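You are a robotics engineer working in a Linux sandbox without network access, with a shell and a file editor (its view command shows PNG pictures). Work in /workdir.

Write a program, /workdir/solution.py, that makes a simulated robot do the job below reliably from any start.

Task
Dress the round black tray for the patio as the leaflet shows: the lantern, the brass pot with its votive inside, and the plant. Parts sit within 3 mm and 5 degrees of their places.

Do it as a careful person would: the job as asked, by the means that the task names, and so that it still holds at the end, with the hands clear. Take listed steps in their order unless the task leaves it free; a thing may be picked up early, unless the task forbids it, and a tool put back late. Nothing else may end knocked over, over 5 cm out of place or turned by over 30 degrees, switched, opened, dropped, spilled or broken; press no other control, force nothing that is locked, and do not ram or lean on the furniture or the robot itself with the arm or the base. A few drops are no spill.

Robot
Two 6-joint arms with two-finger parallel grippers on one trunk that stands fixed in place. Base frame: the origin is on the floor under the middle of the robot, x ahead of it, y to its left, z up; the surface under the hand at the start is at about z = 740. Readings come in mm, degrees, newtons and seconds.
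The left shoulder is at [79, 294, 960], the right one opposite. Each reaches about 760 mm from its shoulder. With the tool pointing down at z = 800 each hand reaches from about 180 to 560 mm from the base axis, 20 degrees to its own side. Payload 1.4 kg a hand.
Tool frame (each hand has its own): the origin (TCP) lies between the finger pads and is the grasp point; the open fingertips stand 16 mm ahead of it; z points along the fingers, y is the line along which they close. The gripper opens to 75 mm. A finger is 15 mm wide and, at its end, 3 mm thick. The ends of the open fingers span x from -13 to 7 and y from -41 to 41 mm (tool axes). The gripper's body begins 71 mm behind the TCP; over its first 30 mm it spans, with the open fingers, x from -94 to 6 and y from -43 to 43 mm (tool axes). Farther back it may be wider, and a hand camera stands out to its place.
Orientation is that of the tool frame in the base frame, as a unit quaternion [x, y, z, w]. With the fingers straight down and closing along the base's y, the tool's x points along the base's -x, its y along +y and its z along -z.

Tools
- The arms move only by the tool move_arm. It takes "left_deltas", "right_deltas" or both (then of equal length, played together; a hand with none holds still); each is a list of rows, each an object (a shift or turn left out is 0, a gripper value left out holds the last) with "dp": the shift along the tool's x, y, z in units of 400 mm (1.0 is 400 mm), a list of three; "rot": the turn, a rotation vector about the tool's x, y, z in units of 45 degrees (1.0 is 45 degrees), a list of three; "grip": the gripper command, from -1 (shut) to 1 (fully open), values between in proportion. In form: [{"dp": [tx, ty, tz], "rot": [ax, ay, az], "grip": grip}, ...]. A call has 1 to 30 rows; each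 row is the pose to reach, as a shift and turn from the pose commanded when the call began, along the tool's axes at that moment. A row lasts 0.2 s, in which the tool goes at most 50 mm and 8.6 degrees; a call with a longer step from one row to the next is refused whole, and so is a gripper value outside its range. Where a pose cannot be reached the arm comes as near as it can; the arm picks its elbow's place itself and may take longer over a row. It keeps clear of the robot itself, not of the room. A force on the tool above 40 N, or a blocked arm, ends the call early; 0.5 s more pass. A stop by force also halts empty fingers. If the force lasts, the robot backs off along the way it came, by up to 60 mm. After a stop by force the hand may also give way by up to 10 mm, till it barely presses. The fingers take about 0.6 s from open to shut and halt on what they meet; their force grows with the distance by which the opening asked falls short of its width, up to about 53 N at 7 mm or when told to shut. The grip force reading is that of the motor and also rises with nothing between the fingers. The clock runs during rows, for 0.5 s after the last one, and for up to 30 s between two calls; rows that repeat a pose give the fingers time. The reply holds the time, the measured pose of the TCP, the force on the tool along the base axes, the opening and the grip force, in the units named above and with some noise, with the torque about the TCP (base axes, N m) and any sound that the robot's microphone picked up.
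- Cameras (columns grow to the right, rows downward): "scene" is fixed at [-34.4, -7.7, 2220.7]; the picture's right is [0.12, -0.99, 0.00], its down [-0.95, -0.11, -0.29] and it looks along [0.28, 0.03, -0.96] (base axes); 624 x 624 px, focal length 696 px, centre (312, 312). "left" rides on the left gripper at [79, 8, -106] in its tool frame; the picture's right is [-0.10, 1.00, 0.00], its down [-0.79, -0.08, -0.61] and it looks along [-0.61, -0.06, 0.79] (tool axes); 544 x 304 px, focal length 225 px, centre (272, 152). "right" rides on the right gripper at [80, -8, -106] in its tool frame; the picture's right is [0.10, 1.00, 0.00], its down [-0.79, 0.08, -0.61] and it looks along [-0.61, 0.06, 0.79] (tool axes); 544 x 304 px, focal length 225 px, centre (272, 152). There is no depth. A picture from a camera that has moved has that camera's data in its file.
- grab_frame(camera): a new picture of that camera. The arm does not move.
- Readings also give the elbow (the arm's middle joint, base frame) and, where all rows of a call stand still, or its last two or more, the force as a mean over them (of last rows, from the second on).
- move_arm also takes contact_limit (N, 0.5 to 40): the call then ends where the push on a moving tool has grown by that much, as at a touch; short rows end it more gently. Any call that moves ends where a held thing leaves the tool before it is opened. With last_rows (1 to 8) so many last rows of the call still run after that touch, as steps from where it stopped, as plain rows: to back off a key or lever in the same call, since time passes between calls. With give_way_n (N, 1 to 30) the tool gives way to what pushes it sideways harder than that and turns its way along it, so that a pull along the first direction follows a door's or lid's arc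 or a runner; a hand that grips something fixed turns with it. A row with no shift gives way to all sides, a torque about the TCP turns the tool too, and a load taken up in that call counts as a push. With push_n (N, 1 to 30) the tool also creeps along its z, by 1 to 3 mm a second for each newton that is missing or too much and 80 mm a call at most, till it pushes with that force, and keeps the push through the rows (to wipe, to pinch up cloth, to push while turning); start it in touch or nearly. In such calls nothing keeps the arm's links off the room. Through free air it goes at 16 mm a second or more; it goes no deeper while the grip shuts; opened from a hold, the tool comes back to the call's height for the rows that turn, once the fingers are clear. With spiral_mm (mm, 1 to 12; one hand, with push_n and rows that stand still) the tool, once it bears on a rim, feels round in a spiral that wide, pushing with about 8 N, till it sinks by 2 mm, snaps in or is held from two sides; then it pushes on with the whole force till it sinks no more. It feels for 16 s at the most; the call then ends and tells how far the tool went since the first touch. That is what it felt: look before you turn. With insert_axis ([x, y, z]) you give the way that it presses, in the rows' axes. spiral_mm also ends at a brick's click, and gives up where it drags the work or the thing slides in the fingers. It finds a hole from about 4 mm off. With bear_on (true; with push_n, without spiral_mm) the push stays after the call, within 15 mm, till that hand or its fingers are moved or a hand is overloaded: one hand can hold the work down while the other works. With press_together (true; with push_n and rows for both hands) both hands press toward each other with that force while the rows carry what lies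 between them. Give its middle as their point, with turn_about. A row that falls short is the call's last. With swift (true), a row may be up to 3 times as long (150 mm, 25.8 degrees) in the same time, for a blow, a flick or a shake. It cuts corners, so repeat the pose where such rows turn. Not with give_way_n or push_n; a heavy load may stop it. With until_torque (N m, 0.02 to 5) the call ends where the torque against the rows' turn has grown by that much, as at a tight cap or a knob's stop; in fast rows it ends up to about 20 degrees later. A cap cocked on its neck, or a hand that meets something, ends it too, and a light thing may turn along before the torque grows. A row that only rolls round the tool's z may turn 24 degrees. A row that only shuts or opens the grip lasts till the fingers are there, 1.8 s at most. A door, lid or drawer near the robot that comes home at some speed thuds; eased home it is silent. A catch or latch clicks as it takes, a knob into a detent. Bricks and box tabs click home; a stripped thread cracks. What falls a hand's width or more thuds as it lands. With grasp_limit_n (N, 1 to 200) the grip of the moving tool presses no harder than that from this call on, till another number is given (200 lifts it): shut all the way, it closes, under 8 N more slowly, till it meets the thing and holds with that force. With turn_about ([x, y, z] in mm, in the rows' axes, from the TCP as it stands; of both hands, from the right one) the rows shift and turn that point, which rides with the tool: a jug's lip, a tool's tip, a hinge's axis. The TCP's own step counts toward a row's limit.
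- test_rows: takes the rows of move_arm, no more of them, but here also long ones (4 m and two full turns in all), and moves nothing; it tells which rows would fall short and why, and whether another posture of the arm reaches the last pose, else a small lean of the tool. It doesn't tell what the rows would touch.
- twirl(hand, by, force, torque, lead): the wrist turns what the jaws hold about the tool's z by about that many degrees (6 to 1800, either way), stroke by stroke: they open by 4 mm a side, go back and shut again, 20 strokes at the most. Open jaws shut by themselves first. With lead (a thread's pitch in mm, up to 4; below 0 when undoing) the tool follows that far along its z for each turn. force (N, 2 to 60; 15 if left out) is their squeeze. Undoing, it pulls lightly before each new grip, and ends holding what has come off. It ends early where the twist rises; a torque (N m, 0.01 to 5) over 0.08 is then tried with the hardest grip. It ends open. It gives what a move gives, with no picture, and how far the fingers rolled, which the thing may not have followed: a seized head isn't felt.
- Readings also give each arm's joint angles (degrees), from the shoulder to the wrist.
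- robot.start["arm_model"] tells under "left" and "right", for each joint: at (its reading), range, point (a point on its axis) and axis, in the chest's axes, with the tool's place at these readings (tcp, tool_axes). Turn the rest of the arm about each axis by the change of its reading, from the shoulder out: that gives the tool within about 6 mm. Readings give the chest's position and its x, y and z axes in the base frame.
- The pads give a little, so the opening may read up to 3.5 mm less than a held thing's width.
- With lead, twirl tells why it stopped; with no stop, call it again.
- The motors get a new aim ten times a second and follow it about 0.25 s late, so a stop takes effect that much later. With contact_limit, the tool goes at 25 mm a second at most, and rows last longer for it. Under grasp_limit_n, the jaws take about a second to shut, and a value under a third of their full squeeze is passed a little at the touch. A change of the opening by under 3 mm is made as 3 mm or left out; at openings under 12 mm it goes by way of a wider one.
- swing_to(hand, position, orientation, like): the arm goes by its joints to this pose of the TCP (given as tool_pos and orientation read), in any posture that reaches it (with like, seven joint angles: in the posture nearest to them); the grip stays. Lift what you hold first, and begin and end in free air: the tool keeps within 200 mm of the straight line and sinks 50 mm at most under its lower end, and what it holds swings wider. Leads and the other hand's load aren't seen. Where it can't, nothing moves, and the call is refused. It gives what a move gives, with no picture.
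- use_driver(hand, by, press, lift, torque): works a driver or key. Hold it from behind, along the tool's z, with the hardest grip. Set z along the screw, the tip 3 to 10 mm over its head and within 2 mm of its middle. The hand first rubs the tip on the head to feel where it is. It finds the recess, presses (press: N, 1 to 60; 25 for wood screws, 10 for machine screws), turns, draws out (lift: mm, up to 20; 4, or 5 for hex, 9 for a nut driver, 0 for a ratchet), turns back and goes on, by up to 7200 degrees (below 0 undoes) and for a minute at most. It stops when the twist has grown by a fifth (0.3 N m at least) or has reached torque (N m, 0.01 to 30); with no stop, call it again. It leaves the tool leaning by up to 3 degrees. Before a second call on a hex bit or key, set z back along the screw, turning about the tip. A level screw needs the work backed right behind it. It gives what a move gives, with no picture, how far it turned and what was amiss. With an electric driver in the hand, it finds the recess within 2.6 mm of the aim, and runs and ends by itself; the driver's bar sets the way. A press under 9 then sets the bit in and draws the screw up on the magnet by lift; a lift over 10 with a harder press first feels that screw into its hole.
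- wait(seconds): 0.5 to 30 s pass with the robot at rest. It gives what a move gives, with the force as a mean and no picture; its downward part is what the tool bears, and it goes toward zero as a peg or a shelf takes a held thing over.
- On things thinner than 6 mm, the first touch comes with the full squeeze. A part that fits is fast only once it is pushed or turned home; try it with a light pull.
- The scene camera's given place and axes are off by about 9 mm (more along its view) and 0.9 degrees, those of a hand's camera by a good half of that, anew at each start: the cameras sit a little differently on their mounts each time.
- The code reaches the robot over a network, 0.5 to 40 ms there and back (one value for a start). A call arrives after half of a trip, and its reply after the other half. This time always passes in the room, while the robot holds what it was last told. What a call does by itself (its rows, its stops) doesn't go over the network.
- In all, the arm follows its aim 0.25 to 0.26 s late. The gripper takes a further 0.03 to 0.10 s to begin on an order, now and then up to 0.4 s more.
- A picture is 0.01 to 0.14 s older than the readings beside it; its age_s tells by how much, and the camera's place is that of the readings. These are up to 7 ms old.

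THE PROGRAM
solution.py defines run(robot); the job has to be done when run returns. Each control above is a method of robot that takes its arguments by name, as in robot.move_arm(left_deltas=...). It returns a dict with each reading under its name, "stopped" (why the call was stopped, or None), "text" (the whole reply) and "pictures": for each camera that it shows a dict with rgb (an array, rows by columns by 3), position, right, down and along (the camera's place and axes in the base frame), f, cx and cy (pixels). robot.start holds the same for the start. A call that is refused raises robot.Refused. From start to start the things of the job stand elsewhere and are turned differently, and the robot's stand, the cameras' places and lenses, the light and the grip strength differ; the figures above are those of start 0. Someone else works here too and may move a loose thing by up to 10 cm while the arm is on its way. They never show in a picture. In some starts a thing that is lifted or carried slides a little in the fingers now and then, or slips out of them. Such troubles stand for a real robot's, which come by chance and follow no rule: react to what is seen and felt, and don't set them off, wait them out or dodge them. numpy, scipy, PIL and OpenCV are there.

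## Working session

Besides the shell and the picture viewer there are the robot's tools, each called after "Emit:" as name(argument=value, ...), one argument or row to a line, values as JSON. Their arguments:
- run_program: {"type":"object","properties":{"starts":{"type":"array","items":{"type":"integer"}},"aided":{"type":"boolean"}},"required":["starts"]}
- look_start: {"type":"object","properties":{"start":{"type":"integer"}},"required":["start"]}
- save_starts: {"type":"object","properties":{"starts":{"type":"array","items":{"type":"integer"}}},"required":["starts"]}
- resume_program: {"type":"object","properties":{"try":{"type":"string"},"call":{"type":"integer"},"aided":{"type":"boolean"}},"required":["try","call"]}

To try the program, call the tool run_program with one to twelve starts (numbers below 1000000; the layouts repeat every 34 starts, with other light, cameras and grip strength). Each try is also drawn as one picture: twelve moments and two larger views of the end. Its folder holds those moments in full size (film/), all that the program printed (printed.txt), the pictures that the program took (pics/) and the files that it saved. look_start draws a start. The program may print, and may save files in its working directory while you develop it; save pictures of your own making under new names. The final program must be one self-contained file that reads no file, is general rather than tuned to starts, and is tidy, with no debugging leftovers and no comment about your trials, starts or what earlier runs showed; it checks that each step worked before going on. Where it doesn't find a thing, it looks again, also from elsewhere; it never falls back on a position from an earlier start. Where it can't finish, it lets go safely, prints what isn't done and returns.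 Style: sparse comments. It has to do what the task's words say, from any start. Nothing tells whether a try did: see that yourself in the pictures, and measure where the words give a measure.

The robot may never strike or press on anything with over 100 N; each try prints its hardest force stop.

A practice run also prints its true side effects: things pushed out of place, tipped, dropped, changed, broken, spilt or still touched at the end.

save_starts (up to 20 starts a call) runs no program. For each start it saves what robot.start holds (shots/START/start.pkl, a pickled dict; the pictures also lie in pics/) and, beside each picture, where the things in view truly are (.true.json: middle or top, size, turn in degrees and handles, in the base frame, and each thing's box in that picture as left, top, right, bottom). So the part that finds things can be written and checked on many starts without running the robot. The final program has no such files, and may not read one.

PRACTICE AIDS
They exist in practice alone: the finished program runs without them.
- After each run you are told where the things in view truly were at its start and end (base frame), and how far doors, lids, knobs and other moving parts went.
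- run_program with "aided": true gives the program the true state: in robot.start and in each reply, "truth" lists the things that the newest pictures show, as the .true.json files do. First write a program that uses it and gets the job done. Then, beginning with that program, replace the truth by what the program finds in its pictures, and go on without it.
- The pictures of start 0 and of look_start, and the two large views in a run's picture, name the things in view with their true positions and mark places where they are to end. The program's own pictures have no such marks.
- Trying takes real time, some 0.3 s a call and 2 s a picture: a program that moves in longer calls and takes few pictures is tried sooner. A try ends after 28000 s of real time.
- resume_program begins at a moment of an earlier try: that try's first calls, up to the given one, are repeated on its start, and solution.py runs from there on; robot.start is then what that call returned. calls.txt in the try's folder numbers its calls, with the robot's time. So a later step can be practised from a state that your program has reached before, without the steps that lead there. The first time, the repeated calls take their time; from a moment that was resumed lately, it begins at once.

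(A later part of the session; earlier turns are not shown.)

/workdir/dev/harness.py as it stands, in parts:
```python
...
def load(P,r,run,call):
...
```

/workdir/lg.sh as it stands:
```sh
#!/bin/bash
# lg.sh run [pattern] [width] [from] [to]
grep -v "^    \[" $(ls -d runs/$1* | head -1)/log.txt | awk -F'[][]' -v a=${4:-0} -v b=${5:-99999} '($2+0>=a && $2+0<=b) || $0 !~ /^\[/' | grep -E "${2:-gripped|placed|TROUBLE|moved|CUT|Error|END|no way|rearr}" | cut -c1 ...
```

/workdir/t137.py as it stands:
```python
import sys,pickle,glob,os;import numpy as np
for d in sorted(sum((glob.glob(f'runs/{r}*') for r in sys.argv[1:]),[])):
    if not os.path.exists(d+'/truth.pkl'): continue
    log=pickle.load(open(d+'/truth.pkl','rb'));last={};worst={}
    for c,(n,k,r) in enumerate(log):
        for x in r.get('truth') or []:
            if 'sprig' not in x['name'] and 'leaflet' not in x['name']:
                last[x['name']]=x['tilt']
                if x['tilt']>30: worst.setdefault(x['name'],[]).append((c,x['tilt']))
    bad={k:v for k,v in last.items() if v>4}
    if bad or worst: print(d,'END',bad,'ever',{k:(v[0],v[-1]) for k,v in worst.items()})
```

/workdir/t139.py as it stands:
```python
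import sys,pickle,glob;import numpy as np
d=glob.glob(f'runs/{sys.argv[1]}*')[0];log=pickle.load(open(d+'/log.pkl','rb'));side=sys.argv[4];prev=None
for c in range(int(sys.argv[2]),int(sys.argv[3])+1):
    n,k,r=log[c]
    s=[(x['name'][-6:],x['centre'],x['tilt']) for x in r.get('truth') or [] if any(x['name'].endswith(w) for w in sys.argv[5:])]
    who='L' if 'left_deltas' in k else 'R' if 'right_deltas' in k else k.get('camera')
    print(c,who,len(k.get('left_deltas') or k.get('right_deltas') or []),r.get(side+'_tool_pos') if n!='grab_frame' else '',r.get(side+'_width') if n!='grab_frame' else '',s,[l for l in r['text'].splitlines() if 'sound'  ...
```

```bash
cd /workdir; python t137.py 040; for s in 429 415 433 423; do echo == $s; ./lg.sh 040_start$s 'TROUBLE|UNSTACK|CUT|FLIP|placed|moved|gripped|rearr' 170; done
```

```text
runs/040_start415 END {'sign post': 90} ever {'sign post': ((220, 90), (624, 90))}
runs/040_start420 END {'sign post': 90} ever {'sign post': ((182, 90), (347, 90))}
runs/040_start421 END {'sign post': 90} ever {'sign post': ((133, 90), (319, 90))}
runs/040_start423 END {'sign post': 90} ever {'sign post': ((11, 90), (550, 90))}
runs/040_start425 END {'sign post': 90} ever {'sign post': ((189, 90), (308, 90))}
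runs/040_start428 END {'sign post': 90} ever {'sign post': ((10, 90), (481, 90))}
runs/040_start429 END {'scented votive': 90, 'sign post': 90} ever {'sign post': ((13, 90), (338, 90)), 'scented votive': ((160, 90), (358, 90))}
runs/040_start430 END {'sign post': 90} ever {'sign post': ((230, 90), (333, 90))}
runs/040_start432 END {'sign post': 90} ever {'sign post': ((13, 90), (329, 90))}
runs/040_start433 END {'sign post': 90} ever {'sign post': ((10, 90), (391, 90))}
== 429
[61] gripped planter 4.6
[84] placed planter [('planter', np.float64(1.0))]
[94] gripped pot 3.8
[117] placed pot [('pot', np.float64(1.0))]
[129] gripped lantern base 56.7
[145] placed lantern base [('lantern base', np.float64(0.5))]
[156] gripped votive 39.5
[160] CUT left stopped in row 7 (left hand): the held thing left the tool; the commanded pose is now the measured one []
[160] TROUBLE Trouble('the left arm was stopped')
[161] TROUBLE in recovery the left arm cannot reach that far
[200] TROUBLE Trouble('the votive was not found')
[227] TROUBLE Trouble('the votive was not found')
[253] TROUBLE Trouble('the votive was not found')
[279] TROUBLE Trouble('the votive was not found')
[305] TROUBLE Trouble('the votive was not found')
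[331] TROUBLE Trouble('the votive was not found')
[357] TROUBLE Trouble('the votive was not found')
[357] TROUBLE, the last Trouble('the votive was not found') Error Traceback (most recent call last):
== 415
[61] gripped planter 4.8
[80] placed planter [('planter', np.float64(0.9))]
[86] TROUBLE Trouble('the pot is not where it was')
[109] gripped pot 5.2
[131] placed pot [('pot', np.float64(0.3))]
[141] gripped lantern base 55.2
[167] TROUBLE Trouble('the lantern base is not in its place')
[177] gripped lantern base 56.4
[213] placed lantern base [('lantern base', np.float64(1.0))]
[225] gripped votive 38.9
[242] placed votive [('pot', np.float64(1.4)), ('votive', np.float64(1.6))]
[252] gripped candle 44.9
[272] placed candle [('lantern base', np.float64(1.0)), ('candle', np.float64(1.4))]
[282] gripped sleeve 6.6
[308] placed sleeve [('lantern base', np.float64(0.9)), ('candle', np.float64(0.9)), ('sleeve', np.float64(0.2))]
[322] gripped pot lid 16.9
[337] moved pot lid 0.65 0.78 [ 0.06  1.06  0.14 -1.59 -1.3   0.5 ]
[358] moved pot lid 0.58 0.79 [-0.    0.43 -0.05 -0.55  0.31 -0.19]
[379] moved pot lid 0.6 0.82 [-0.13  0.88  0.11 -1.33 -1.63  0.27]
[402] TROUBLE Trouble('the pot lid is not in its place')
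[412] gripped pot lid 16.7
[426] moved pot lid 0.67 0.82 [ 0.1   0.18 -0.37 -0.22 -0.1  -0.26]
[441] moved pot lid 0.59 0.84 [ 0.04  0.1  -0.76 -0.35 -1.3   0.88]
[446] TROUBLE Trouble('the pot lid is not in its place')
[456] gripped pot lid 16.8
[465] CUT right None ['right hand out of reach, approached as far as the arm can']
[466] CUT right None ['right hand out of reach, approached as far as the arm can']
[484] placed pot lid [('pot', np.float64(4.0)), ('votive', np.float64(4.6)), ('pot lid', np.float64(3.5))]
[484] UNSTACK pot
[494] gripped pot lid 16.7
[514] gripped votive 39.2
[533] gripped pot 3.8
[549] placed pot [('pot', np.float64(1.3))]
[559] gripped votive 39.3
[575] placed votive [('pot', np.float64(1.0)), ('votive', np.float64(1.0))]
[585] gripped pot lid 16.7
[611] placed pot lid [('pot', np.float64(1.2)), ('votive', np.float64(0.9)), ('pot lid', np.float64(0.2))]
[621] gripped lantern lid 23.0
[640] placed lantern lid [('lantern base', np.float64(0.7)), ('candle', np.float64(0.8)), ('sleeve', np.float64(0.3)), ('lantern lid', np.float64(0.3))]
[670] gripped sprig 37.0
[752] placed sprig
[769] gripped sprig 36.8
[807] placed sprig
[811] rearrange 1.69 37 False
[813] moved sprig 0.09 0.91 [ 3.75  1.76  2.39  0.18  0.18 -0.28]
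[819] moved sprig 0.0 0.9 [ 6.35  2.08  3.03 -0.05 -0.01  0.03]
[821] moved sprig 0.0 0.85 [13.36 -4.1  -0.46  0.3   1.06 -1.29]
[821] TROUBLE Trouble('the sprig is not where it was')
[822] TROUBLE in recovery the right arm cannot reach that far
[823] CUT right None ['right hand out of reach, approached as far as the arm can']
[823] TROUBLE Trouble('the right arm was stopped')
[846] rearrange 3.73 37 False
[850] moved along -8 24 0.67 22 0.95 [ 0.35 -1.95 -1.99  0.05 -0.01 -0.01]
[855] gripped sprig 35.6
[885] gripped sprig 36.1
[934] moved sprig 0.14 0.84 [  2.36 -18.59  -7.02  10.     4.22  -7.82]
[940] moved sprig 0.07 0.7 [ -2.09 -12.57 -13.27   6.61   4.53  -6.73]
[942] moved sprig 0.04 0.64 [ -1.56 -11.89 -14.42   5.72   4.67  -7.46]
[944] moved planter 0.32 0.89 [ 2.64 -1.58 -2.69  3.29 -1.58  4.21]
[944] moved sprig 0.08 0.91 [  4.75 -18.02  -8.25   8.98   6.17  -9.08]
[944] TROUBLE Trouble('the right arm cannot reach that far')
[966] gripped sprig 35.7
[1013] moved along -8 32 0.69 30 0.9 [ 0.79 -1.06  2.56 -0.93 -0.48 -1.15]
[1064] placed sprig
[1069] rearrange 2.68 37 False
[1082] TROUBLE Trouble('the fingers are not around the sprig')
[1088] rearrange 4.51 37 False
[1097] gripped sprig 35.6
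[1127] gripped sprig 35.1
[1168] placed sprig
== 433
[60] gripped planter 4.3
[76] placed planter [('planter', np.float64(0.3))]
[86] gripped pot 4.6
[108] placed pot [('pot', np.float64(0.6))]
[119] gripped lantern base 56.1
[141] placed lantern base [('lantern base', np.float64(1.0))]
[151] gripped votive 38.9
[186] placed votive [('pot', np.float64(1.4)), ('votive', np.float64(0.6))]
[196] gripped candle 45.2
[217] placed candle [('lantern base', np.float64(0.5)), ('candle', np.float64(0.7))]
[227] gripped sleeve 5.6
[261] placed sleeve [('lantern base', np.float64(1.0)), ('candle', np.float64(0.7)), ('sleeve', np.float64(0.7))]
[271] moved pot lid 0.55 0.92 [-0.27  0.36 -0.05  0.12 -0.03  0.17]
[273] gripped pot lid 16.8
[279] moved pot lid 0.72 0.87 [ 0.15  0.    0.09  0.55  1.33 -1.68]
[299] placed pot lid [('pot', np.float64(0.8)), ('votive', np.float64(0.7)), ('pot lid', np.float64(0.6))]
[310] gripped lantern lid 23.1
[329] placed lantern lid [('lantern base', np.float64(0.7)), ('candle', np.float64(0.8)), ('sleeve', np.float64(0.5)), ('lantern lid', np.float64(1.2))]
[344] moved along 8 24 0.75 24 1.0 [-1.29 -0.48  0.42  0.01  0.5  -0.08]
[350] rearrange 0.68 37 False
[359] gripped sprig 34.6
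[362] moved sprig 0.0 0.89 [ 0.45 -3.52  2.16  0.45  0.13 -0.01]
[384] gripped sprig 35.0
[421] placed sprig
[425] rearrange 0.8 37 False
[434] gripped sprig 37.0
[459] gripped sprig 35.3
[501] placed sprig
[505] rearrange 1.15 37 False
[507] moved sprig 0.03 0.97 [-3.59  4.53  4.27 -0.    0.11 -0.05]
[509] moved sprig 0.09 0.94 [-1.71  1.16  1.73  0.07  0.13 -0.03]
[510] CUT right stopped in row 14 (right hand): the force on the tool passed its limit at 40 N (the readings are from after the stop); the commanded pose is now the measu
[510] TROUBLE Trouble('the right arm was stopped')
[514] moved sprig 0.0 1.0 [17.94 -4.1  -9.26  0.14 -0.09  0.31]
[516] moved sprig 0.12 1.0 [-4.08  6.66  8.86 -0.07  0.18 -0.11]
[516] rearrange 3.16 37 False
[529] TROUBLE Trouble('the fingers are not around the sprig')
[535] rearrange 6.45 7 False
[548] TROUBLE Trouble('the fingers are not around the sprig')
[554] rearrange 6.43 7 False
[560] moved sprig 0.0 0.9 [-7.41 -6.57  2.2   0.35 -0.2   0.14]
[567] gripped sprig 5.0
[599] gripped sprig 35.6
[611] moved sprig 0.61 0.81 [ 2.38 -1.24  2.04  0.08  0.06  0.  ]
[649] moved sprig 0.69 0.88 [ 1.66 -0.47  1.52 -0.17 -0.05  0.12]
[691] TROUBLE Trouble('the right arm cannot reach that far')
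[709] moved sprig 0.0 1.0 [ 4.43  0.13  0.94 -0.16 -0.09  0.64]
[711] moved sprig 0.0 1.0 [ 3.09  0.15  0.61 -0.16 -0.17  0.85]
[713] moved sprig 0.0 1.0 [ 3.05  0.3   0.61 -0.3  -0.33  1.31]
[715] moved sprig 0.0 0.93 [ 2.74  0.66  0.58 -0.36 -0.43  1.49]
[718] gripped sprig 35.3
[719] moved sprig 0.0 1.0 [ 8.44 -7.97  0.46  1.04  0.83 -4.17]
[748] moved sprig 0.45 0.76 [-5.9  -1.06  1.76  2.74 -3.16 -0.45]
[752] TROUBLE Trouble('the right arm cannot reach that far')
[780] gripped sprig 36.3
[793] moved sprig 0.59 0.84 [ 4.72 -0.97  1.91 -0.09  0.96  0.35]
[805] moved sprig 0.0 0.8 [  1.23 -12.43  -5.94   5.32   2.71  -4.66]
[808] moved sprig 0.08 0.76 [  3.14 -15.95  -9.2    6.73   4.69  -6.06]
[808] TROUBLE Trouble('the right arm cannot reach that far')
[827] moved along 8 54 0.63 56 0.95 [ 0.14  1.42 -0.61 -0.04  1.32  0.09]
[829] moved sprig 0.0 1.0 [ 2.71  0.19  0.57 -0.2  -0.04  0.78]
[831] moved sprig 0.0 1.0 [ 4.17  0.43  0.91 -0.31 -0.06  1.32]
[836] gripped sprig 35.6
[837] moved sprig 0.0 0.95 [25.12  0.64  6.36 -0.47  0.08  2.73]
[867] moved sprig 0.0 0.94 [  1.83 -16.33  -4.73   6.79   2.52  -6.05]
[898] TROUBLE Trouble('the right arm cannot reach that far')
[920] gripped sprig 36.3
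[963] placed sprig
[968] rearrange 4.06 7 False
[974] moved sprig 0.0 0.62 [ 0.91  2.37  6.16  1.28  1.33 -0.67]
[978] moved sprig 0.36 0.67 [-0.63  3.16  4.91  2.4   2.05 -1.29]
[981] TROUBLE Trouble('the fingers are not around the sprig')
[985] moved sprig 0.36 0.9 [-1.79  3.93  3.46  2.79  2.67 -5.55]
[987] moved sprig 0.0 0.97 [13.96 -2.96  7.61  0.19  0.14 -0.29]
[987] rearrange 6.55 7 False
[991] moved sprig 0.0 0.85 [-6.99  3.93 -1.68  0.08  0.09 -0.06]
[993] moved sprig 0.0 0.74 [12.31 -4.17  7.01  0.81  0.97 -0.56]
[995] moved sprig 0.04 0.85 [ 1.32  0.1   1.52  2.01  2.59 -1.49]
[1000] TROUBLE Trouble('the fingers are not around the sprig')
[1004] moved sprig 0.0 0.78 [-10.44   9.5    4.15   1.39   3.33  -4.84]
[1006] rearrange 7.48 7 False
[1008] moved along -8 38 0.71 36 0.97 [-0.99  8.38  6.64 -0.25  0.21 -0.09]
[1019] gripped sprig 5.0
[1050] gripped sprig 38.0
[1065] moved sprig 0.0 0.97 [-6.22 -8.5  -2.24  3.73 -1.38 -4.99]
[1067] moved sprig 0.03 1.0 [-14.69 -16.42  -6.31   7.    -2.31 -10.67]
[1071] moved sprig 0.0 0.97 [-14.04 -18.84  -9.75   8.31  -1.05 -10.49]
[1071] TROUBLE Trouble('the right arm cannot reach that far')
[1099] gripped sprig 36.0
[1114] moved sprig 0.06 1.0 [ -8.32 -10.57  -3.25   4.57  -1.72  -5.77]
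[1116] moved sprig 0.03 1.0 [-12.88 -16.22  -5.8    6.86  -2.01  -9.77]
[1118] moved sprig 0.03 0.97 [-15.21 -21.06  -7.9    8.16  -1.85 -12.35]
[1118] TROUBLE Trouble('the right arm cannot reach that far')
[1140] gripped sprig 35.0
[1174] moved sprig 0.67 0.87 [-2.63  1.81 -0.4  -0.13 -0.86 -0.03]
[1178] moved sprig 0.63 0.83 [-3.02  2.09 -0.61 -0.2  -0.82 -0.1 ]
[1182] moved sprig 0.06 0.81 [ -9.22 -11.41  -4.64   5.24  -1.04  -8.01]
[1191] moved sprig 0.03 0.94 [-13.78 -21.2   -5.58   8.87  -2.23 -13.66]
[1191] TROUBLE Trouble('the right arm cannot reach that far')
[1217] TROUBLE Trouble('the fingers are not around the sprig')
[1238] gripped sprig 36.6
[1261] moved sprig 0.67 0.87 [-0.27  0.59 -0.14 -0.28  0.01  0.29]
[1265] moved sprig 0.03 0.77 [ -6.91 -10.02  -2.25   3.58  -1.28  -5.32]
[1311] placed sprig
== 423
[60] gripped planter 5.5
[81] TROUBLE Trouble('the planter is not in its place')
[94] gripped planter 4.5
[110] placed planter [('planter', np.float64(0.6))]
[122] gripped pot 4.9
[172] TROUBLE Trouble('the pot is not in its place')
[185] gripped pot 4.3
[216] TROUBLE Trouble('the pot is not in its place')
[227] gripped pot 5.0
[243] placed pot [('pot', np.float64(0.2))]
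[253] gripped lantern base 56.6
[270] placed lantern base [('lantern base', np.float64(0.2))]
[280] gripped votive 39.1
[302] placed votive [('pot', np.float64(2.8)), ('votive', np.float64(3.1))]
[302] UNSTACK pot
[312] gripped votive 39.1
[331] gripped pot 5.0
[348] placed pot [('pot', np.float64(1.0))]
[358] gripped votive 39.2
[394] placed votive [('pot', np.float64(0.4)), ('votive', np.float64(0.5))]
[404] gripped candle 44.9
[427] placed candle [('lantern base', np.float64(0.2)), ('candle', np.float64(0.9))]
[437] gripped sleeve 5.5
[498] placed sleeve [('lantern base', np.float64(0.2)), ('candle', np.float64(1.3)), ('sleeve', np.float64(1.2))]
[510] gripped pot lid 16.7
[536] placed pot lid [('pot', np.float64(0.6)), ('votive', np.float64(0.4)), ('pot lid', np.float64(0.5))]
[547] gripped lantern lid 23.0
[567] placed lantern lid [('lantern base', np.float64(0.1)), ('candle', np.float64(1.0)), ('sleeve', np.float64(1.1)), ('lantern lid', np.float64(1.2))]
[587] rearrange 0.9 37 False
[596] gripped sprig 36.1
[622] gripped sprig 35.7
[628] moved sprig 0.66 0.87 [-0.    0.02  1.08 -0.67  0.19 -0.05]
[660] placed sprig
[664] rearrange 1.75 37 False
[673] gripped sprig 36.5
[699] gripped sprig 37.0
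[743] placed sprig
[747] rearrange 2.0 7 False
[755] gripped sprig 5.2
[780] gripped sprig 36.3
[801] moved sprig 0.73 0.94 [-7.07  6.34 -6.06 -0.03 -0.1   0.02]
[817] placed sprig
[821] rearrange 4.98 37 False
[830] gripped sprig 36.1
[856] gripped sprig 35.7
[894] placed sprig
```

```bash
cd /workdir; python t139.py 040_start429 150 172 left votive candle | cut -c1-230; ./lg.sh 040_start429 '.' 200 146 165; python - <<'E'
import pickle,numpy as np
log=pickle.load(open('/workdir/runs/040_start429/log.pkl','rb'))
for c in (158,160,161):
    n,k,r=log[c]; print(c,n,{a:b for a,b in k.items() if 'deltas' not in a}); 
    for row in k.get('left_deltas',[]): print('   ',np.round(np.array(row['dp'])*400,1),np.round(np.array(row['rot'])*45,1),row.get('grip'))
    print(r['text'][:1500])
E
```

```text
150 L 9 [659.7, 326.4, 804.6] 65.5 [('candle', [532.0, 360.0, 785.0], 0), ('votive', [663.0, 330.0, 762.0], 0)] []
151 left 0   [('candle', [532.0, 360.0, 785.0], 0), ('votive', [663.0, 330.0, 762.0], 0)] []
152 L 10 [659.7, 328.2, 779.2] 65.5 [('candle', [532.0, 360.0, 785.0], 0), ('votive', [663.0, 330.0, 762.0], 0)] []
153 left 0   [('candle', [532.0, 360.0, 785.0], 0), ('votive', [663.0, 330.0, 762.0], 0)] []
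154 L 6 [660.0, 327.0, 780.8] 41.8 [('candle', [532.0, 360.0, 785.0], 0), ('votive', [663.0, 330.0, 762.0], 0)] []
155 L 3 [659.7, 327.5, 780.6] 39.5 [('candle', [532.0, 360.0, 785.0], 0), ('votive', [664.0, 329.0, 762.0], 0)] []
156 L 3 [659.8, 327.5, 780.7] 39.5 [('candle', [532.0, 360.0, 785.0], 0), ('votive', [664.0, 329.0, 762.0], 0)] []
157 left 0   [('candle', [532.0, 360.0, 785.0], 0), ('votive', [664.0, 329.0, 762.0], 0)] []
158 L 10 [658.6, 326.7, 802.8] 39.5 [('candle', [532.0, 360.0, 785.0], 0), ('votive', [662.0, 329.0, 782.0], 0)] []
159 left 0   [('candle', [532.0, 360.0, 785.0], 0), ('votive', [662.0, 329.0, 782.0], 0)] []
160 L 30 [663.3, 327.4, 865.3] 27.5 [('candle', [532.0, 360.0, 785.0], 0), ('votive', [556.0, 259.0, 760.0], 90)] []
161 L 6 [664.6, 327.4, 865.4] 52.5 [('candle', [532.0, 360.0, 785.0], 0), ('votive', [285.0, 208.0, 760.0], 90)] []
162 L 20 [629.2, 288.0, 935.7] 74.5 [('candle', [532.0, 360.0, 785.0], 0), ('votive', [169.0, 915.0, 20.0], 90)] ['heard: thud, thud']
163 left 0   [('candle', [532.0, 360.0, 785.0], 0), ('votive', [169.0, 915.0, 20.0], 90)] []
164 L 5 [629.5, 287.9, 934.1] 74.5 [('candle', [532.0, 360.0, 785.0], 0), ('votive', [169.0, 915.0, 20.0], 90)] []
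165 L 7 [603.7, 290.8, 990.4] 74.5 [('candle', [532.0, 360.0, 785.0], 0), ('votive', [169.0, 915.0, 20.0], 90)] []
166 left 0   [('candle', [532.0, 360.0, 785.0], 0), ('votive', [169.0, 915.0, 20.0], 90)] []
167 L 7 [639.1, 349.5, 977.5] 74.5 [('candle', [532.0, 360.0, 785.0], 0), ('votive', [169.0, 915.0, 20.0], 90)] []
168 left 0   [('candle', [532.0, 360.0, 785.0], 0), ('votive', [169.0, 915.0, 20.0], 90)] []
169 L 9 [543.5, 236.5, 992.7] 74.5 [('candle', [532.0, 360.0, 785.0], 0), ('votive', [169.0, 915.0, 20.0], 90)] []
170 left 0   [('candle', [532.0, 360.0, 785.0], 0), ('votive', [169.0, 915.0, 20.0], 90)] []
171 L 8 [632.0, 229.1, 978.3] 74.5 [('candle', [532.0, 360.0, 785.0], 0), ('votive', [169.0, 915.0, 20.0], 90)] []
172 left 0   [('candle', [532.0, 360.0, 785.0], 0), ('votive', [169.0, 915.0, 20.0], 90)] []
[147] look 65 left vote:87/98 leat:58/81 cane:80/98
[147]      | votive true [663 330 762] t0 y42 err [10.3 -0.6 -0.5] t0.1
[147] choose votive left 5.63 pitch 32.0
[147] choose votive left 5.63 pitch 32.0
[149] look 66 left vote:124/94 leat:27/100
[149]      | votive true [663 330 762] t0 y42 err [10.1 -0.9 -0.5] t0.1
[151] look 67 left vote:133/78 leat:21/100 cane:19/63
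[151]      | votive true [663 330 762] t0 y42 err [10.  -0.9 -0.4] t0.1
[153] look 68 left vote:141/79 leat:16/31 cane:15/0
[153]      | votive true [663 330 762] t0 y42 err [10.1 -0.9 -0.4] t0.1
[153] at grasp [-0.4  -0.91  0.58 -0.08 -0.09 -0.01]
[156] gripped votive 39.5
[157] look 69 left vote:98/82 leat:21/100 cane:17/88
[157]      | votive true [664 329 762] t0 y42 err [ 9.8 -0.4 -1.2] t1.1
[159] look 70 left vote:99/84 leat:26/100 cane:25/76
[159]      | votive true [662 329 782] t0 y42 err [10.  -0.7 -0.9] t1.4
[159] lifted votive 39.5 [-0.56 -0.58  1.74  3.41  0.98  4.79]
[160] CUT left stopped in row 7 (left hand): the held thing left the tool; the commanded pose is now the measured one []
[160] TROUBLE Trouble('the left arm was stopped')
[161] TROUBLE in recovery the left arm cannot reach that far
[163] look 71 left vote:92/11 leat:58/95 tray:46/96 slee:22/100 cane:55/95
[163]      | votive true [169 915  20] t90 y-20 err [ 508.9 -586.5  823.6] t0.6
  File "/workdir/dev/prog.py", line 2404, in run
    job.dress()
    ~~~~~~~~~^^
  File "/workdir/dev/prog.py", line 2384, in dress
    self.fit_parts()
    ~~~~~~~~~~~~~~^^
  File "/workdir/dev/prog.py", line 2355, in fit_parts
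    self.persist(self.fit_part, to_do[0])
    ~~~~~~~~~~~~^^^^^^^^^^^^^^^^^^^^^^^^^
  File "/workdir/dev/prog.py", line 2351, in persist
    raise last
  File "/workdir/dev/prog.py", line 2345, in persist
    self.inspect(part)
    ~~~~~~~~~~~~^^^^^^
  File "/workdir/dev/prog.py", line 2168, in inspect
    self.search(thing)
    ~~~~~~~~~~~^^^^^^^
  File "/workdir/dev/prog.py", line 2158, in search
    raise Trouble(f'the {thing.name} was not found')
prog.Trouble: the votive was not found
158 move_arm {}
    [-24.   -5.2 -21.6] [ 1.  -2.6 -0.5] -1.0
    [-25.6  -5.2 -24.3] [ 1.  -2.5 -0.5] -1.0
    [-27.2  -5.2 -27. ] [ 1.  -2.5 -0.5] -1.0
    [-28.7  -5.2 -29.7] [ 1.  -2.5 -0.5] -1.0
    [-30.3  -5.2 -32.4] [ 1.  -2.5 -0.5] -1.0
    [-31.9  -5.2 -35.1] [ 1.  -2.5 -0.5] -1.0
    [-33.4  -5.2 -37.8] [ 1.  -2.5 -0.5] -1.0
    [-35.   -5.2 -40.5] [ 1.  -2.5 -0.5] -1.0
    [-36.5  -5.1 -43.2] [ 1.  -2.5 -0.5] -1.0
    [-36.5  -5.1 -43.2] [ 1.  -2.5 -0.5] -1.0
time_s: 298.5
left_tool_pos: [658.6, 326.7, 802.8]
left_orientation: [-0.193, 0.939, 0.044, 0.281]
left_contact_force: [-1.3, 0.2, -5.8]
left_ft_torque: [0.03, -0.09, 0.0]
left_width: 39.5
left_grasp_force: 16.4
left_joint angles: [-1.1, 65.4, 0.0, 47.7, 35.3, 100.4, 19.3]
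left_elbow: [320.0, 305.0, 1069.9]
right_tool_pos: [134.0, -533.3, 1040.4]
right_orientation: [0.584, 0.806, -0.052, 0.076]
right_contact_force: [0.1, 1.7, -0.2]
right_ft_torque: [0.1, 0.12, -0.11]
right_width: 74.8
right_grasp_force: 0.2
right_joint angles: [-72.6, -4.4, 0.0, 94.0, 79.9, 89.6, -0.7]
right_elbow: [60.0, -299.9, 1223.2]
left joints allow a turn about the tool's z of: [140.0, -100.0]
chest position: [-0.2, 0.1, 960.1]
chest axes: [[1.0, 0.0, 0.0], [0.0, 1.0, 0.0], [0.0, 0.0, 1.0]]
160 move_arm {}
    [1.9 2.7 2.6] [0.5 0.5 0.5] -1.0
    [-1.5  2.5 -2.7] [0.5 0.5 0.5] -1.0
    [ -8.    2.3 -12.8] [0.5 0.5 0.5] -1.0
    [-16.6   1.9 -26.3] [0.5 0.5 0.5] -1.0
    [-24.1   1.7 -38.1] [0.5 0.5 0.5] -1.0
    [  1.9   6.  -14. ] [-0.8  4.4  1.3] -1.0
    [ -0.4   5.9 -17.2] [-0.8  4.4  1.3] -1.0
    [-21.5  -7.7 -41.8] [1.2 0.4 1.4] -1.0
    [-18.9  -8.7 -43.3] [1.4 0.4 1.8] -1.0
    [-14.6 -10.1 -45.8] [1.8 0.5 2.4] -1.0
    [ -9.9 -11.5 -48.5] [2.2 0.5 3. ] -1.0
    [ -4.6 -13.4 -51.6] [2.7 0.5 3.8] -1.0
    [  1.1 -15.2 -55. ] [3.2 0.6 4.6] -1.0
    [  7.4 -17.4 -58.7] [3.8 0.6 5.4] -1.0
    [ 14.1 -19.7 -62.8] [4.5 0.7 6.4] -1.0
    [ 21.4 -22.1 -67.1] [5.1 0.7 7.4] -1.0
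    [ 29.2 -24.8 -71.8] [5.9 0.8 8.5] -1.0
    [ 37.5 -27.7 -76.9] [6.6 0.8 9.6] -1.0
    [ 46.3 -30.7 -82.3] [ 7.5  0.9 10.9] -1.0
    [ 55.6 -33.8 -88. ] [ 8.4  0.9 12.2] -1.0
    [ 65.5 -37.3 -94.2] [ 9.3  1.  13.6] -1.0
    [  76.   -40.9 -100.7] [10.3  1.1 15. ] -1.0
    [  87.   -44.8 -107.6] [11.4  1.1 16.6] -1.0
    [  98.6  -48.8 -115. ] [12.6  1.2 18.2] -1.0
    [ 110.9  -53.1 -122.8] [13.8  1.3 19.9] -1.0
    [ 123.8  -57.7 -131.1] [15.1  1.3 21.7] -1.0
    [ 137.4  -62.5 -139.9] [16.4  1.4 23.6] -1.0
    [ 151.7  -67.5 -149.2] [17.8  1.5 25.6] -1.0
    [ 166.8  -72.8 -159.1] [19.4  1.6 27.7] -1.0
    [ 182.6  -78.5 -169.6] [21.   1.7 30. ] -1.0
time_s: 300.9
left_tool_pos: [663.3, 327.4, 865.3]
left_orientation: [-0.194, 0.935, 0.041, 0.293]
left_contact_force: [7.1, 0.9, 1.7]
left_ft_torque: [-0.02, 0.09, -0.02]
left_width: 27.5
left_grasp_force: 0.0
left_joint angles: [-1.1, 63.5, 0.0, 37.6, 46.0, 100.4, 19.2]
left_elbow: [316.1, 305.0, 1077.9]
right_tool_pos: [134.0, -533.2, 1040.5]
right_orientation: [0.584, 0.806, -0.052, 0.075]
right_contact_force: [-0.6, -0.5, 0.7]
right_ft_torque: [0.0, 0.03, -0.01]
right_width: 74.8
right_grasp_force: 0.1
right_joint angles: [-72.5, -4.4, 0.0, 94.0, 79.9, 89.7, -0.6]
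right_elbow: [60.0, -299.9, 1223.2]
left joints allow a turn about the tool's z of: [140.0, -100.0]
chest position: [-0.2, 0.1, 960.1]
chest axes: [[1.0, 0.0, 0.0], [0.0, 1.0, 0.0], [0.0, 0.0, 1.0]]
stopped in row 7 (left hand): the held thing left the tool; the commanded pose is now the measured one
161 move_arm {'grasp_limit_n': 200}
    [-2.1 -0.4 -1.6] [ 0.1 -0.3 -0.1] 0.41333333333333333
    [-4.2 -0.8 -3.3] [ 0.2 -0.6 -0.1] 0.41333333333333333
    [-4.2 -0.8 -3.3] [ 0.2 -0.6 -0.1] 0.41333333333333333
    [-4.2 -0.8 -3.3] [ 0.2 -0.6 -0.1] 0.41333333333333333
    [-4.2 -0.8 -3.3] [ 0.2 -0.6 -0.1] 0.41333333333333333
    [-4.2 -0.8 -3.3] [ 0.2 -0.6 -0.1] 0.41333333333333333
time_s: 302.6
left_tool_pos: [664.6, 327.4, 865.4]
left_orientation: [-0.194, 0.935, 0.041, 0.294]
left_contact_force: [1.1, -0.4, 0.0]
left_mean force: [2.56, 0.03, 0.45]
left_ft_torque: [0.02, 0.05, -0.01]
left_width: 52.5
left_grasp_force: 0.1
left_joint angles: [-1.1, 63.4, 0.0, 37.8, 45.5, 100.4, 19.2]
left_elbow: [316.1, 305.0, 1077.9]
right_tool_pos: [134.0, -533.2, 1040.5]
right_orientation: [0.584, 0.806, -0.052, 0.075]
right_contact_force: [-0.1, -0.6, -0.1]
right_mean force: [0.28, 0.12, 0.52]
right_ft_torque: [0.03, 0.0, 0.0]
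right_width: 74.8
right_grasp_force: 0.0
right_joint angles: [-72.5, -4.4, 0.0, 94.0, 79.9, 89.7, -0.6]
right_elbow: [60.0, -299.9, 1223.2]
left joints allow a turn about the tool's z of: [140.0, -100.0]
chest position: [-0.2, 0.1, 960.1]
chest axes: [[1.0, 0.0, 0.0], [0.0, 1.0, 0.0], [0.0, 0.0, 1.0]]
```

```bash
cd /workdir; cat src/c_arm.py
```

```text
# ---------------------------------------------------------------- arms

MOUNTS = {'left': (-28.441, -31.367, 91.766), 'right': (-30.581, -27.72, 81.083)}
ZERO, WOBBLE, LASH, FLEX, FOOT, LENS = (slice(6 * k, 6 * k + 6) for k in range(6))
WOBBLE_SIZE = np.array([.06, .06, .07, .12, .12, .1]) * RAD
STIFFNESS = np.array([80., 80, 80, 10, 10, 10])
FINGER_CUTS = ((16, -4.5, 6, 2.5), (9, -10, 7.5, 3), (1, -17, 8, 3.8), (-8, -23, 9, 5), (-17, -29, 9.5, 6.3),
               (-28, -36, 10.5, 10), (-40, -48, 11.5, 14), (-52, -68, 12.5, 18), (-62, -94, 14, 18))
FINGER_DOTS = np.array([(x, y, z) for z, back, front, thick in FINGER_CUTS
                        for x in np.linspace(back, front, int((front - back) / 22) + 2) for y in (0, thick)])
BODY_BALLS = np.array([(x, y, -76, 15) for x in (-76, -44, -8) for y in (-30, 0, 30)]
                      + [(-44, 0, z, 33) for z in (-100, -130, -160, -185)] + [(-80, 0, -100, 16)]
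                      + [(x, 0, -118, 10) for x in (5, 25, 45, 62)] + [(85, 0, -115, 26)], float)
HAND_RADII = np.r_[BODY_BALLS[:, 3], np.zeros(2 * len(FINGER_DOTS))]


def hand_dots(opening):
    finger = FINGER_DOTS + [0, opening / 2, 0]
    return np.vstack([BODY_BALLS[:, :3], finger, finger * [1, -1, 1]])


class Friction:
    """Learns how far each joint's command has to lead the joint."""

    def __init__(self):
        self.x = np.r_[np.zeros(6), .33, .45, .3, 1, 1, 1, 0, -.03, -.04, 0, -.5, 0, 0, .125, .16, .35, .1, 0, 0]
        self.P = np.diag(np.r_[[.12] * 6, .08, [.15] * 5, 0, .02, .02, .2, .3, 0, 0, .025, .025, .2, .2, 0, 0] ** 2)

    @staticmethod
    def terms(way, torque, per_kg):
        diagonal = [np.eye(6) * v[..., None] for v in (1 + 0 * way, way, torque, way * abs(torque))]
        return np.concatenate(diagonal + [-(per_kg / STIFFNESS / RAD)[..., None]], -1)

    def expect_load(self, kg):
        self.x[-1] = kg
        self.P[-1] = self.P[:, -1] = 0
        self.P[-1, -1] = (kg / 4) ** 2

    def learn(self, terms, lead, travel):
        self.P[:6, :6] += np.diag(np.full(6, .02 ** 2 + .07 ** 2 * min(travel, 1)))
        noise = .17 ** 2 + (lead - terms @ self.x) ** 2 / 6
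        gain = self.P @ terms.T @ np.linalg.inv(terms @ self.P @ terms.T + np.diag(noise))
        self.x += gain @ (lead - terms @ self.x)
        self.P -= gain @ terms @ self.P


class Arm:
    """One arm: where it truly is, and moves that make up for its friction."""

    def __init__(self, job, name):
        self.job, self.name, self.side = job, name, 1 if name == 'left' else -1
        self.shoulder = np.array([60., 300. * self.side, 960.])
        self.error = np.zeros(36)
        self.error[LASH] = np.array([-.17, -.07, -.03, -.07, -.09, -.08]) * RAD
        self.error[FLEX] = np.array([0, .07, .05, .7, 1., 0]) * RAD
        self.error[FOOT] = sigmas((9, 0, -3), (0, -1, 0))
        self.index = job.belief.add(self, np.r_[
            np.array([.8, .8, .8, 2.5, 1.5, 1.5]) * RAD, WOBBLE_SIZE, np.full(6, .05 * RAD),
            np.array([0, .06, .08, .3, .4, 0]) * RAD, sigmas((7, 2, 3), (.4, .6, 0)), sigmas((4.5, 3, 6), .45)])
        start = job.robot.start
        self.q = self.command = self.reading(start)
        self.width, self.opening = start[name + '_width'], OPEN
        camera = np.r_[start['pictures'][name]['position'], 1]
        self.mount = pose(turn(np.array(MOUNTS[name]) * RAD), (inverse(chain(self.shoulder, self.q)[0]) @ camera)[:3])
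        self.lash = np.zeros(6)
        self.friction = Friction()
        self.held = self.hold = None
        self.hand_looks = 0

    def nudge(self, step):
        self.error += step

    def reading(self, reply):
        a, s = reply[self.name + '_joint angles'], -self.side
        q = np.array([s * a[0], a[1], a[3], a[4], s * (90 - a[5]), s * a[6]]) * RAD
        T, points, axes = chain(self.shoulder, q)
        J = np.cross(axes, T[:3, 3] - points).T
        return q + J.T @ np.linalg.solve(J @ J.T + 30 ** 2 * 20 * np.eye(3), reply[self.name + '_tool_pos'] - T[:3, 3])

    def torques(self, q):
        T, points, axes = chain(self.shoulder, q)
        spot = self.held.T @ [0, 0, self.held.shape.height / 2, 1] if self.held else np.array([0, 0, 0, 1.])
        per_kg = load_lever(points, axes, (T @ spot)[..., :3])
        return own_weight(points, axes) + (self.held.shape.kg if self.held else 0) * per_kg, per_kg

    def slack(self, q, lash):
        e = self.error
        return e[ZERO] + e[WOBBLE] + e[LASH] * lash + e[FLEX] * self.torques(q)[0]

    def footing(self):
        return nudged(shift(*self.shoulder), self.error[FOOT]) @ shift(*-self.shoulder)

    def links(self, q, lash=0.):
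        T, points, axes = chain(self.shoulder, q + self.slack(q, lash))
        foot = self.footing()
        return foot @ T, carry(foot, points), axes @ foot[:3, :3].T

    def balls(self, q, opening):
        """Centres and radii of balls that cover the links and the hand, and the tool's pose."""
        T, points, axes = self.links(q)
        links = [points[..., k, :] * (1 - f) + points[..., k + 1, :] * f
                 for k, steps in ((1, (.45, .7)), (2, (0, .2, .4, .6, .8)), (3, (0,))) for f in steps]
        links.append(points[..., 4, :] + 55 * axes[..., 4, :])
        radii = np.r_[np.full(len(links) - 1, 46.), 38, HAND_RADII]
        return np.concatenate([np.stack(links, -2), carry(T, hand_dots(opening))], -2), radii, T

    def tool(self):
        return self.links(self.q, self.lash)[0]

    def lens(self):
        return nudged(self.mount, self.error[LENS])

    def camera(self):
        return self.tool() @ self.lens()

    def solve(self, T, lash=0.):
        """The readings at which the tool truly has these poses."""
        bent = joints_for(self.shoulder, inverse(self.footing()) @ T)
        return bent - self.slack(bent - self.slack(bent, lash), lash)

    def jacobian(self, spot, with_lens=False):
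        """How a spot that rides on the tool, or on the camera, depends on all estimates."""
        T, points, axes = self.links(self.q, self.lash)
        joints = np.c_[np.cross(axes, spot - points), axes].T
        lens = lever(spot - (T @ self.lens())[:3, 3]) @ both(T) * with_lens
        J = np.zeros((6, len(self.job.belief.P)))
        J[:, self.index] = np.hstack([joints, joints, joints * self.lash, joints * self.torques(self.q)[0],
                                      lever(spot - points[0]), lens])
        return J

    def moved(self, q, via=()):
        """Follows the play in the joints to a new reading, and lets the local calibration fade."""
        for step in np.diff([self.q, *via, q], axis=0):
            self.lash = np.clip(self.lash + step / (.2 * RAD), -1, 1)
        keep = np.exp(-norm(q - self.q) / (35 * RAD))
        P, index = self.job.belief.P, self.index[WOBBLE]
        P[index] *= keep
        P[:, index] *= keep
        self.job.belief.loosen(index, WOBBLE_SIZE * np.sqrt(1 - keep ** 2))
        self.error[WOBBLE] *= keep
        self.q = q

    def send(self, commands, opening=None, **limits):
        """Plays joint commands, one to a row. False if the robot cut them short."""
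        if opening is not None:
            self.opening = opening
        commands = np.clip(commands, LOW - 2.2 * RAD, HIGH + 2.2 * RAD)
        for first in range(0, len(commands), 30):
            part = commands[first:first + 30]
            steps = inverse(chain(self.shoulder, self.command)[0]) @ chain(self.shoulder, part)[0]
            turns = Rotation.from_matrix(steps[:, :3, :3]).as_rotvec() / (45 * RAD)
            rows = [{'dp': (T[:3, 3] / 400).tolist(), 'rot': w.tolist(), 'grip': 2 * self.opening / OPEN - 1}
                    for T, w in zip(steps, turns)]
            try:
                self.reply = self.job.robot.move_arm(**{self.name + '_deltas': rows}, **limits)
            except self.job.robot.Refused as refusal:
                raise Trouble(f'a move of the {self.name} arm was refused') from refusal
            self.command, self.width = part[-1], self.reply[self.name + '_width']
            idle = self.job.other(self)
            idle.moved(idle.reading(self.reply))  # it may creep
            short = any('out of reach' in key for key in self.reply)
            if short or self.reply['stopped']:
                dbg('CUT', self.name, self.reply['stopped'], [k for k in self.reply if 'reach' in k])
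                for arm in self.job.arms if self.reply['stopped'] else [self]:
                    arm.command = arm.reading(self.reply)
                return False
        return True

    def play(self, path, opening=None, touching=False, hold=1):
        """Follows joint readings, one to a row, with the commands leading by the friction."""
        path = np.vstack([self.q, path])
        steps = np.diff(path, axis=0)
        way = np.sign(steps) * (abs(steps).sum(0) > .08 * RAD)
        way = np.vstack([way[:1], way])
        for k in range(1, len(way)):
            way[k] = np.where(abs(steps[k - 1]) > .003 * RAD, way[k], way[k - 1])
        commands = path + Friction.terms(way, *self.torques(path)) @ self.friction.x * RAD
        rows = [self.command]
        for u in commands:
            size = gap(*chain(self.shoulder, np.array([u, rows[-1]]))[0])
            n = int(max(norm(size[:3]) / 46, norm(size[3:]) / (8 * RAD))) + 1
            rows.extend(np.linspace(rows[-1], u, n + 1)[1:])
        done = self.send(rows[1:] + rows[-1:] * hold, opening)
        q = self.reading(self.reply)
        run = np.where(np.logical_and.accumulate((way[1:] == way[-1])[::-1])[::-1], steps, 0).sum(0)
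        ran = way[-1] * (run + q - path[-1]) > .15 * RAD
        self.moved(q, [q - run - q + path[-1]] if done and len(steps) > 1 and (abs(run - steps.sum(0)) > .1 * RAD).any() else ())
        if not done:
            if not self.reply['stopped']:
                self.command = q + commands[-1] - path[-1]  # a move that falls short keeps its lead
            raise Trouble(f'the {self.name} arm was stopped')
        if not touching:
            terms = Friction.terms(way[-1], *self.torques(q))
            self.friction.learn(terms[ran], (self.command - q)[ran] / RAD, norm(path[-1] - path[0]))
        dbg('play', self.name[0], len(rows), 'q', q / RAD, 'err', (q - path[-1]) / RAD, 'way', way[-1].astype(int), level=2)

    def travel(self, legs, speed=40., opening=None, touching=False):
        """Runs along legs of closely spaced joint readings, easing in and out of each."""
        path = []
        for leg in legs:
            T = chain(self.shoulder, leg)[0]
            length = np.maximum(norm(np.diff(T[:, :3, 3], axis=0), axis=1), norm(np.diff(leg, axis=0), axis=1) * 330)
            way = np.r_[0, np.cumsum(length + 1e-9)]
            pace = np.minimum(np.arange(int(way[-1] / speed) + 3) + 1, 3.)
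            f = np.cumsum(np.minimum(pace, pace[::-1]))
            path.append(np.column_stack([np.interp(f / f[-1] * way[-1], way, joint) for joint in leg.T]))
        self.play(np.vstack(path), opening, touching)

    def glide(self, goal, speed=2.5, touching=False):
        """A slow straight move that ends as exactly at a tool pose as the joints allow."""
        start, end = self.tool(), self.solve(goal, self.lash)
        end = self.solve(goal, np.clip(self.lash + (end - self.q) / (.2 * RAD), -1, 1))
        step = gap(goal, start)
        f = np.linspace(0, 1, int(np.clip(max(norm(step[:3]), 200 * norm(step[3:])) / speed, 3, 26)) + 1)[:, None]
        path = self.solve(nudged(start, f * step))
        if not np.isfinite(path).all() or not within(end, -2 * RAD):
            raise Trouble(f'the {self.name} arm cannot reach that far')
        self.play((path + (1 - f) * (self.q - path[0]) + f * (end - path[-1]))[1:], touching=touching)

    def grips(self):
        return self.hold.least < self.width < self.hold.width + 9

    def grip(self, opening, newtons=200):
        """Sets the fingers, with the joints relaxed to the middle of their friction."""
        rest = self.q + Friction.terms(np.zeros(6), *self.torques(self.q)) @ self.friction.x * RAD
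        done = self.send(np.linspace(self.command, rest, 3)[[1, 2, 2, 2, 2, 2]], opening, grasp_limit_n=newtons)
        for _ in range(8 * (opening == 0)):
            before = self.width
            done = done and self.send(np.array([rest] * 3))
            if before - self.width < .4:
                break
        self.moved(self.reading(self.reply))
        if not done:
            raise Trouble(f'the {self.name} hand was stopped')
```

```bash
cd /workdir; cat > t141.py <<'E'
import pickle,glob,re,numpy as np,os
n=0
for d in sorted(glob.glob('runs/0[1-4]*')):
    if not os.path.exists(d+'/log.txt') or not os.path.exists(d+'/log.pkl'): continue
    txt=open(d+'/log.txt').read().splitlines();n+=1
    last=None
    hits=[]
    for l in txt:
        m=re.match(r'\[(\d+)\] gripped (.*) ([\d.]+)$',l)
        if m: last=(int(m[1]),m[2])
        if 'left the tool' in l or 'has slipped' in l:
            hits.append((int(re.match(r'\[(\d+)\]',l)[1]),last,'left' in l.split('stopped')[0] ,'out' if 'left the tool' in l else 'slipped'))
    if hits:
        log=pickle.load(open(d+'/log.pkl','rb'))
        for c,last,_,kind in hits:
            if c>=len(log): print(d,c,'?');continue
            nm,k,r=log[c]; side='left' if 'left_deltas' in k else 'right'
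            prev=[x for x in log[:c] if x[0]=='move_arm'][-1][2]
            print(d[5:],c,last,kind,'from',prev.get(side+'_tool_pos'),'to',r.get(side+'_tool_pos'),'F',prev.get(side+'_grasp_force'),'t',r.get('time_s'),(r.get('stopped') or '')[:18])
print(n)
E
python t141.py
```

```text
033_start304 497 (495, 'sleeve') out from [518.7, 69.9, 898.5] to [530.2, 64.8, 969.3] F 59.3 t 962.8 stopped in row 19 
033_start304 876 (872, 'pot lid') out from [285.9, -412.9, 814.5] to [287.2, -412.8, 862.9] F 35.0 t 1711.6 stopped in row 6 (
034_start312 96 (91, 'pot') out from [326.9, -57.4, 1035.5] to [311.3, 31.6, 888.5] F 54.5 t 203.9 stopped in row 18 
034_start329 298 (248, 'sleeve') slipped from [133.8, -528.4, 1038.5] to None F 0.1 t None 
034_start329 302 (248, 'sleeve') slipped from [133.5, -529.3, 1039.4] to None F 0.1 t None 
035_start350 278 (261, 'sleeve') slipped from [148.4, -515.5, 1033.0] to [135.3, -528.7, 1038.6] F 0.1 t 519.4 
035_start350 281 (261, 'sleeve') slipped from [135.1, -529.5, 1039.3] to None F 0.1 t None 
035_start350 283 (261, 'sleeve') slipped from [135.0, -529.6, 1039.4] to None F 0.1 t None 
035_start363 62 (60, 'planter') out from [471.9, -132.9, 839.3] to [484.0, -128.7, 886.3] F 59.6 t 145.6 stopped in row 10 
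036_start403 336 (332, 'votive') out from [460.8, 219.2, 802.6] to [465.8, 218.3, 863.1] F 16.6 t 627.2 stopped in row 7 (
036_start403 563 (561, 'sleeve') out from [494.8, 326.1, 880.9] to [502.9, 326.0, 917.6] F 59.2 t 1021.5 stopped in row 9 (
040_start421 295 (293, 'lantern lid') out from [333.9, 501.3, 782.6] to [338.0, 504.9, 811.2] F 33.6 t 576.1 stopped in row 10 
040_start429 160 (156, 'votive') out from [658.6, 326.7, 802.8] to [663.3, 327.4, 865.3] F 16.4 t 300.9 stopped in row 7 (
76
```

```bash
cd /workdir; cat src/h_sprigs.py
```

```text
# ---------------------------------------------------------------- sprigs

FINGERTIP = np.array([-4.5, 0, 16])


class Gardener(Hands):
    """Sprigs are planted with a slanted grip on their leaves, while the other hand watches."""

    def holes(self):
        """The planter's holes as seats, the farthest first."""
        seats = [Seat(self.planter, hole - [0, 0, SPRIG_DEPTH], SPRIG_DEPTH, SPRIG_DEPTH + 22) for hole in HOLES]
        return sorted(seats, key=lambda seat: -seat.spot() @ [2, 1, 0])

    def lookouts(self, arm, tool, mouth):
        """Readings for the other arm to watch a hole from, from two sides if there is room."""
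        watcher, now = self.other(arm), arm.q
        probes = mouth + np.array([[0, 0, 2], [0, 0, 14], [0, 0, 30]])
        arm.q = arm.solve(self.aim(arm, tool, mouth + [0, 0, 3]))
        posts = [list(itertools.islice(self.viewpoints(watcher, probes, 175, 48, bearing * RAD, row=70), 4)) for bearing in (60, 200, 135)]
        arm.q = now
        return [some for some in posts if some]

    def plant(self, arm, seat):
        """Sets the held sprig into a hole. It is let go only once it has gone well in."""
        sprig, watcher = arm.held, self.other(arm)
        for tool in self.approaches(arm, seat):
            if posts := self.lookouts(arm, tool, seat.spot() + [0, 0, SPRIG_DEPTH]):
                break
        else:
            raise Trouble('the hole cannot be watched')

        def move(height, aside=0.):
            above = sprig.spot()[Z] - seat.spot()[Z] - SPRIG_DEPTH
            touching = min(height, above) < 2
            if touching and height > max(above, 0):
                arm.glide(shift(z=height + 2 - above) @ arm.tool(), touching=True)
            arm.glide(self.aim(arm, tool, seat.spot() + aside + [0, 0, SPRIG_DEPTH + height]), touching=height < 2)
            if touching:
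                self.planter.loosen((.2, .2, 0), (0, 0, .2))
            self.check_load(arm, .15, .7 + touching, self.planter, eye=watcher)
            beside, above = seat.miss(sprig)
            return beside, above - SPRIG_DEPTH

        def enters(depth):
            beside, above = move(-depth)
            return beside < 2.5 and above < 4 - depth

        def take_bearings(mm, degrees):
            self.check_load(arm, mm, degrees, self.planter)
            seen = 0
            for some in posts:
                try:
                    self.go_to_any(watcher, some)
                except Trouble:
                    continue
                self.check_load(arm, 0, 0, self.planter, eye=watcher)
                seat.miss(sprig)  # dbg
                seen += 1
            if not seen:
                raise Trouble('the hole cannot be watched')
            posts.reverse()

        aside = 7 * unit((seat.spot() - self.planter.spot()) * [1, 1, 0])
        self.go(arm, arm.solve(self.aim(arm, tool, seat.spot() + aside + [0, 0, SPRIG_DEPTH + 32])))
        take_bearings(1, 3)
        move(16, aside)
        for attempt in range(6):
            if attempt > 1:
                move(24)
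                take_bearings(1.5, 4)
            move(10)
            for more in (0, .2, .4, .6):
                if move(6)[0] < 1 + more:
                    break
            if enters(9) and enters(21):
                break
        else:
            raise Trouble('the sprig does not go into its hole')
        self.leave_upright(arm, seat, self.aim(arm, tool, seat.spot()))
        view = self.look(watcher, self.planter, sprig)
        self.park(watcher)
        return view

    def leave_upright(self, arm, seat, tool):
        """A sprig may tip to any side in its hole. So it is let go leaning toward the hand, and then nudged upright."""
        sprig, ahead, drift = arm.held, unit(tool[:3, 2] * [1, 1, 0]), np.zeros(3)

        def fork(depth):
            """The tool pose in which the half-shut fingertips are this deep in the leaves of an upright sprig."""
            return pose(tool[:3, :3], seat.spot() + [0, 0, 108] + (depth - 16) * ahead) @ shift(*-FINGERTIP)

        pivot = seat.spot() + [0, 0, SPRIG_DEPTH / 2]
        with contextlib.suppress(Trouble):
            arm.glide(pose(turn(3.3 * RAD * np.cross(ahead, UP)), pivot) @ shift(*-pivot - [0, 0, .5]) @ tool, touching=True)
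        sprig.hand_to(None)
        dbg('release', 50)
        arm.grip(arm.hold.width + 13)
        arm.hold = None
        self.socket(sprig, seat.spot())
        arm.glide(fork(-14), 4.)
        arm.grip(32)
        self.look(arm, self.planter)
        for depth in -3.5, .2, .2, .2:
            arm.glide(shift(*-drift) @ fork(depth))
            self.look(arm, self.planter)
            off = gap(arm.tool() @ shift(*FINGERTIP), fork(depth) @ shift(*FINGERTIP))[:3]
            dbg('nudge', depth, off @ np.c_[ahead, np.cross(UP, ahead), UP] + [depth, 0, 0])
            if depth + off @ ahead > -.7:
                break
            drift += .6 * np.clip(off, -2.5, 2.5)
        arm.glide(arm.tool() @ shift(z=-25), 4.)

    def shows_planted(self, sprig, views):
        """Whether a sprig shows in its hole: in these pictures, or else in closer ones."""
        if any(self.leafy(view, sprig) for view in views):
            return True
        self.park(self.left)
        for slant in 5, 25, 40:
            self.view_from(self.right, sprig.spot() + [0, 0, LEAVES], 210, slant, through=self.sprigs)
            if self.leafy(self.look(self.right, self.planter), sprig):
                return True
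        return False
```

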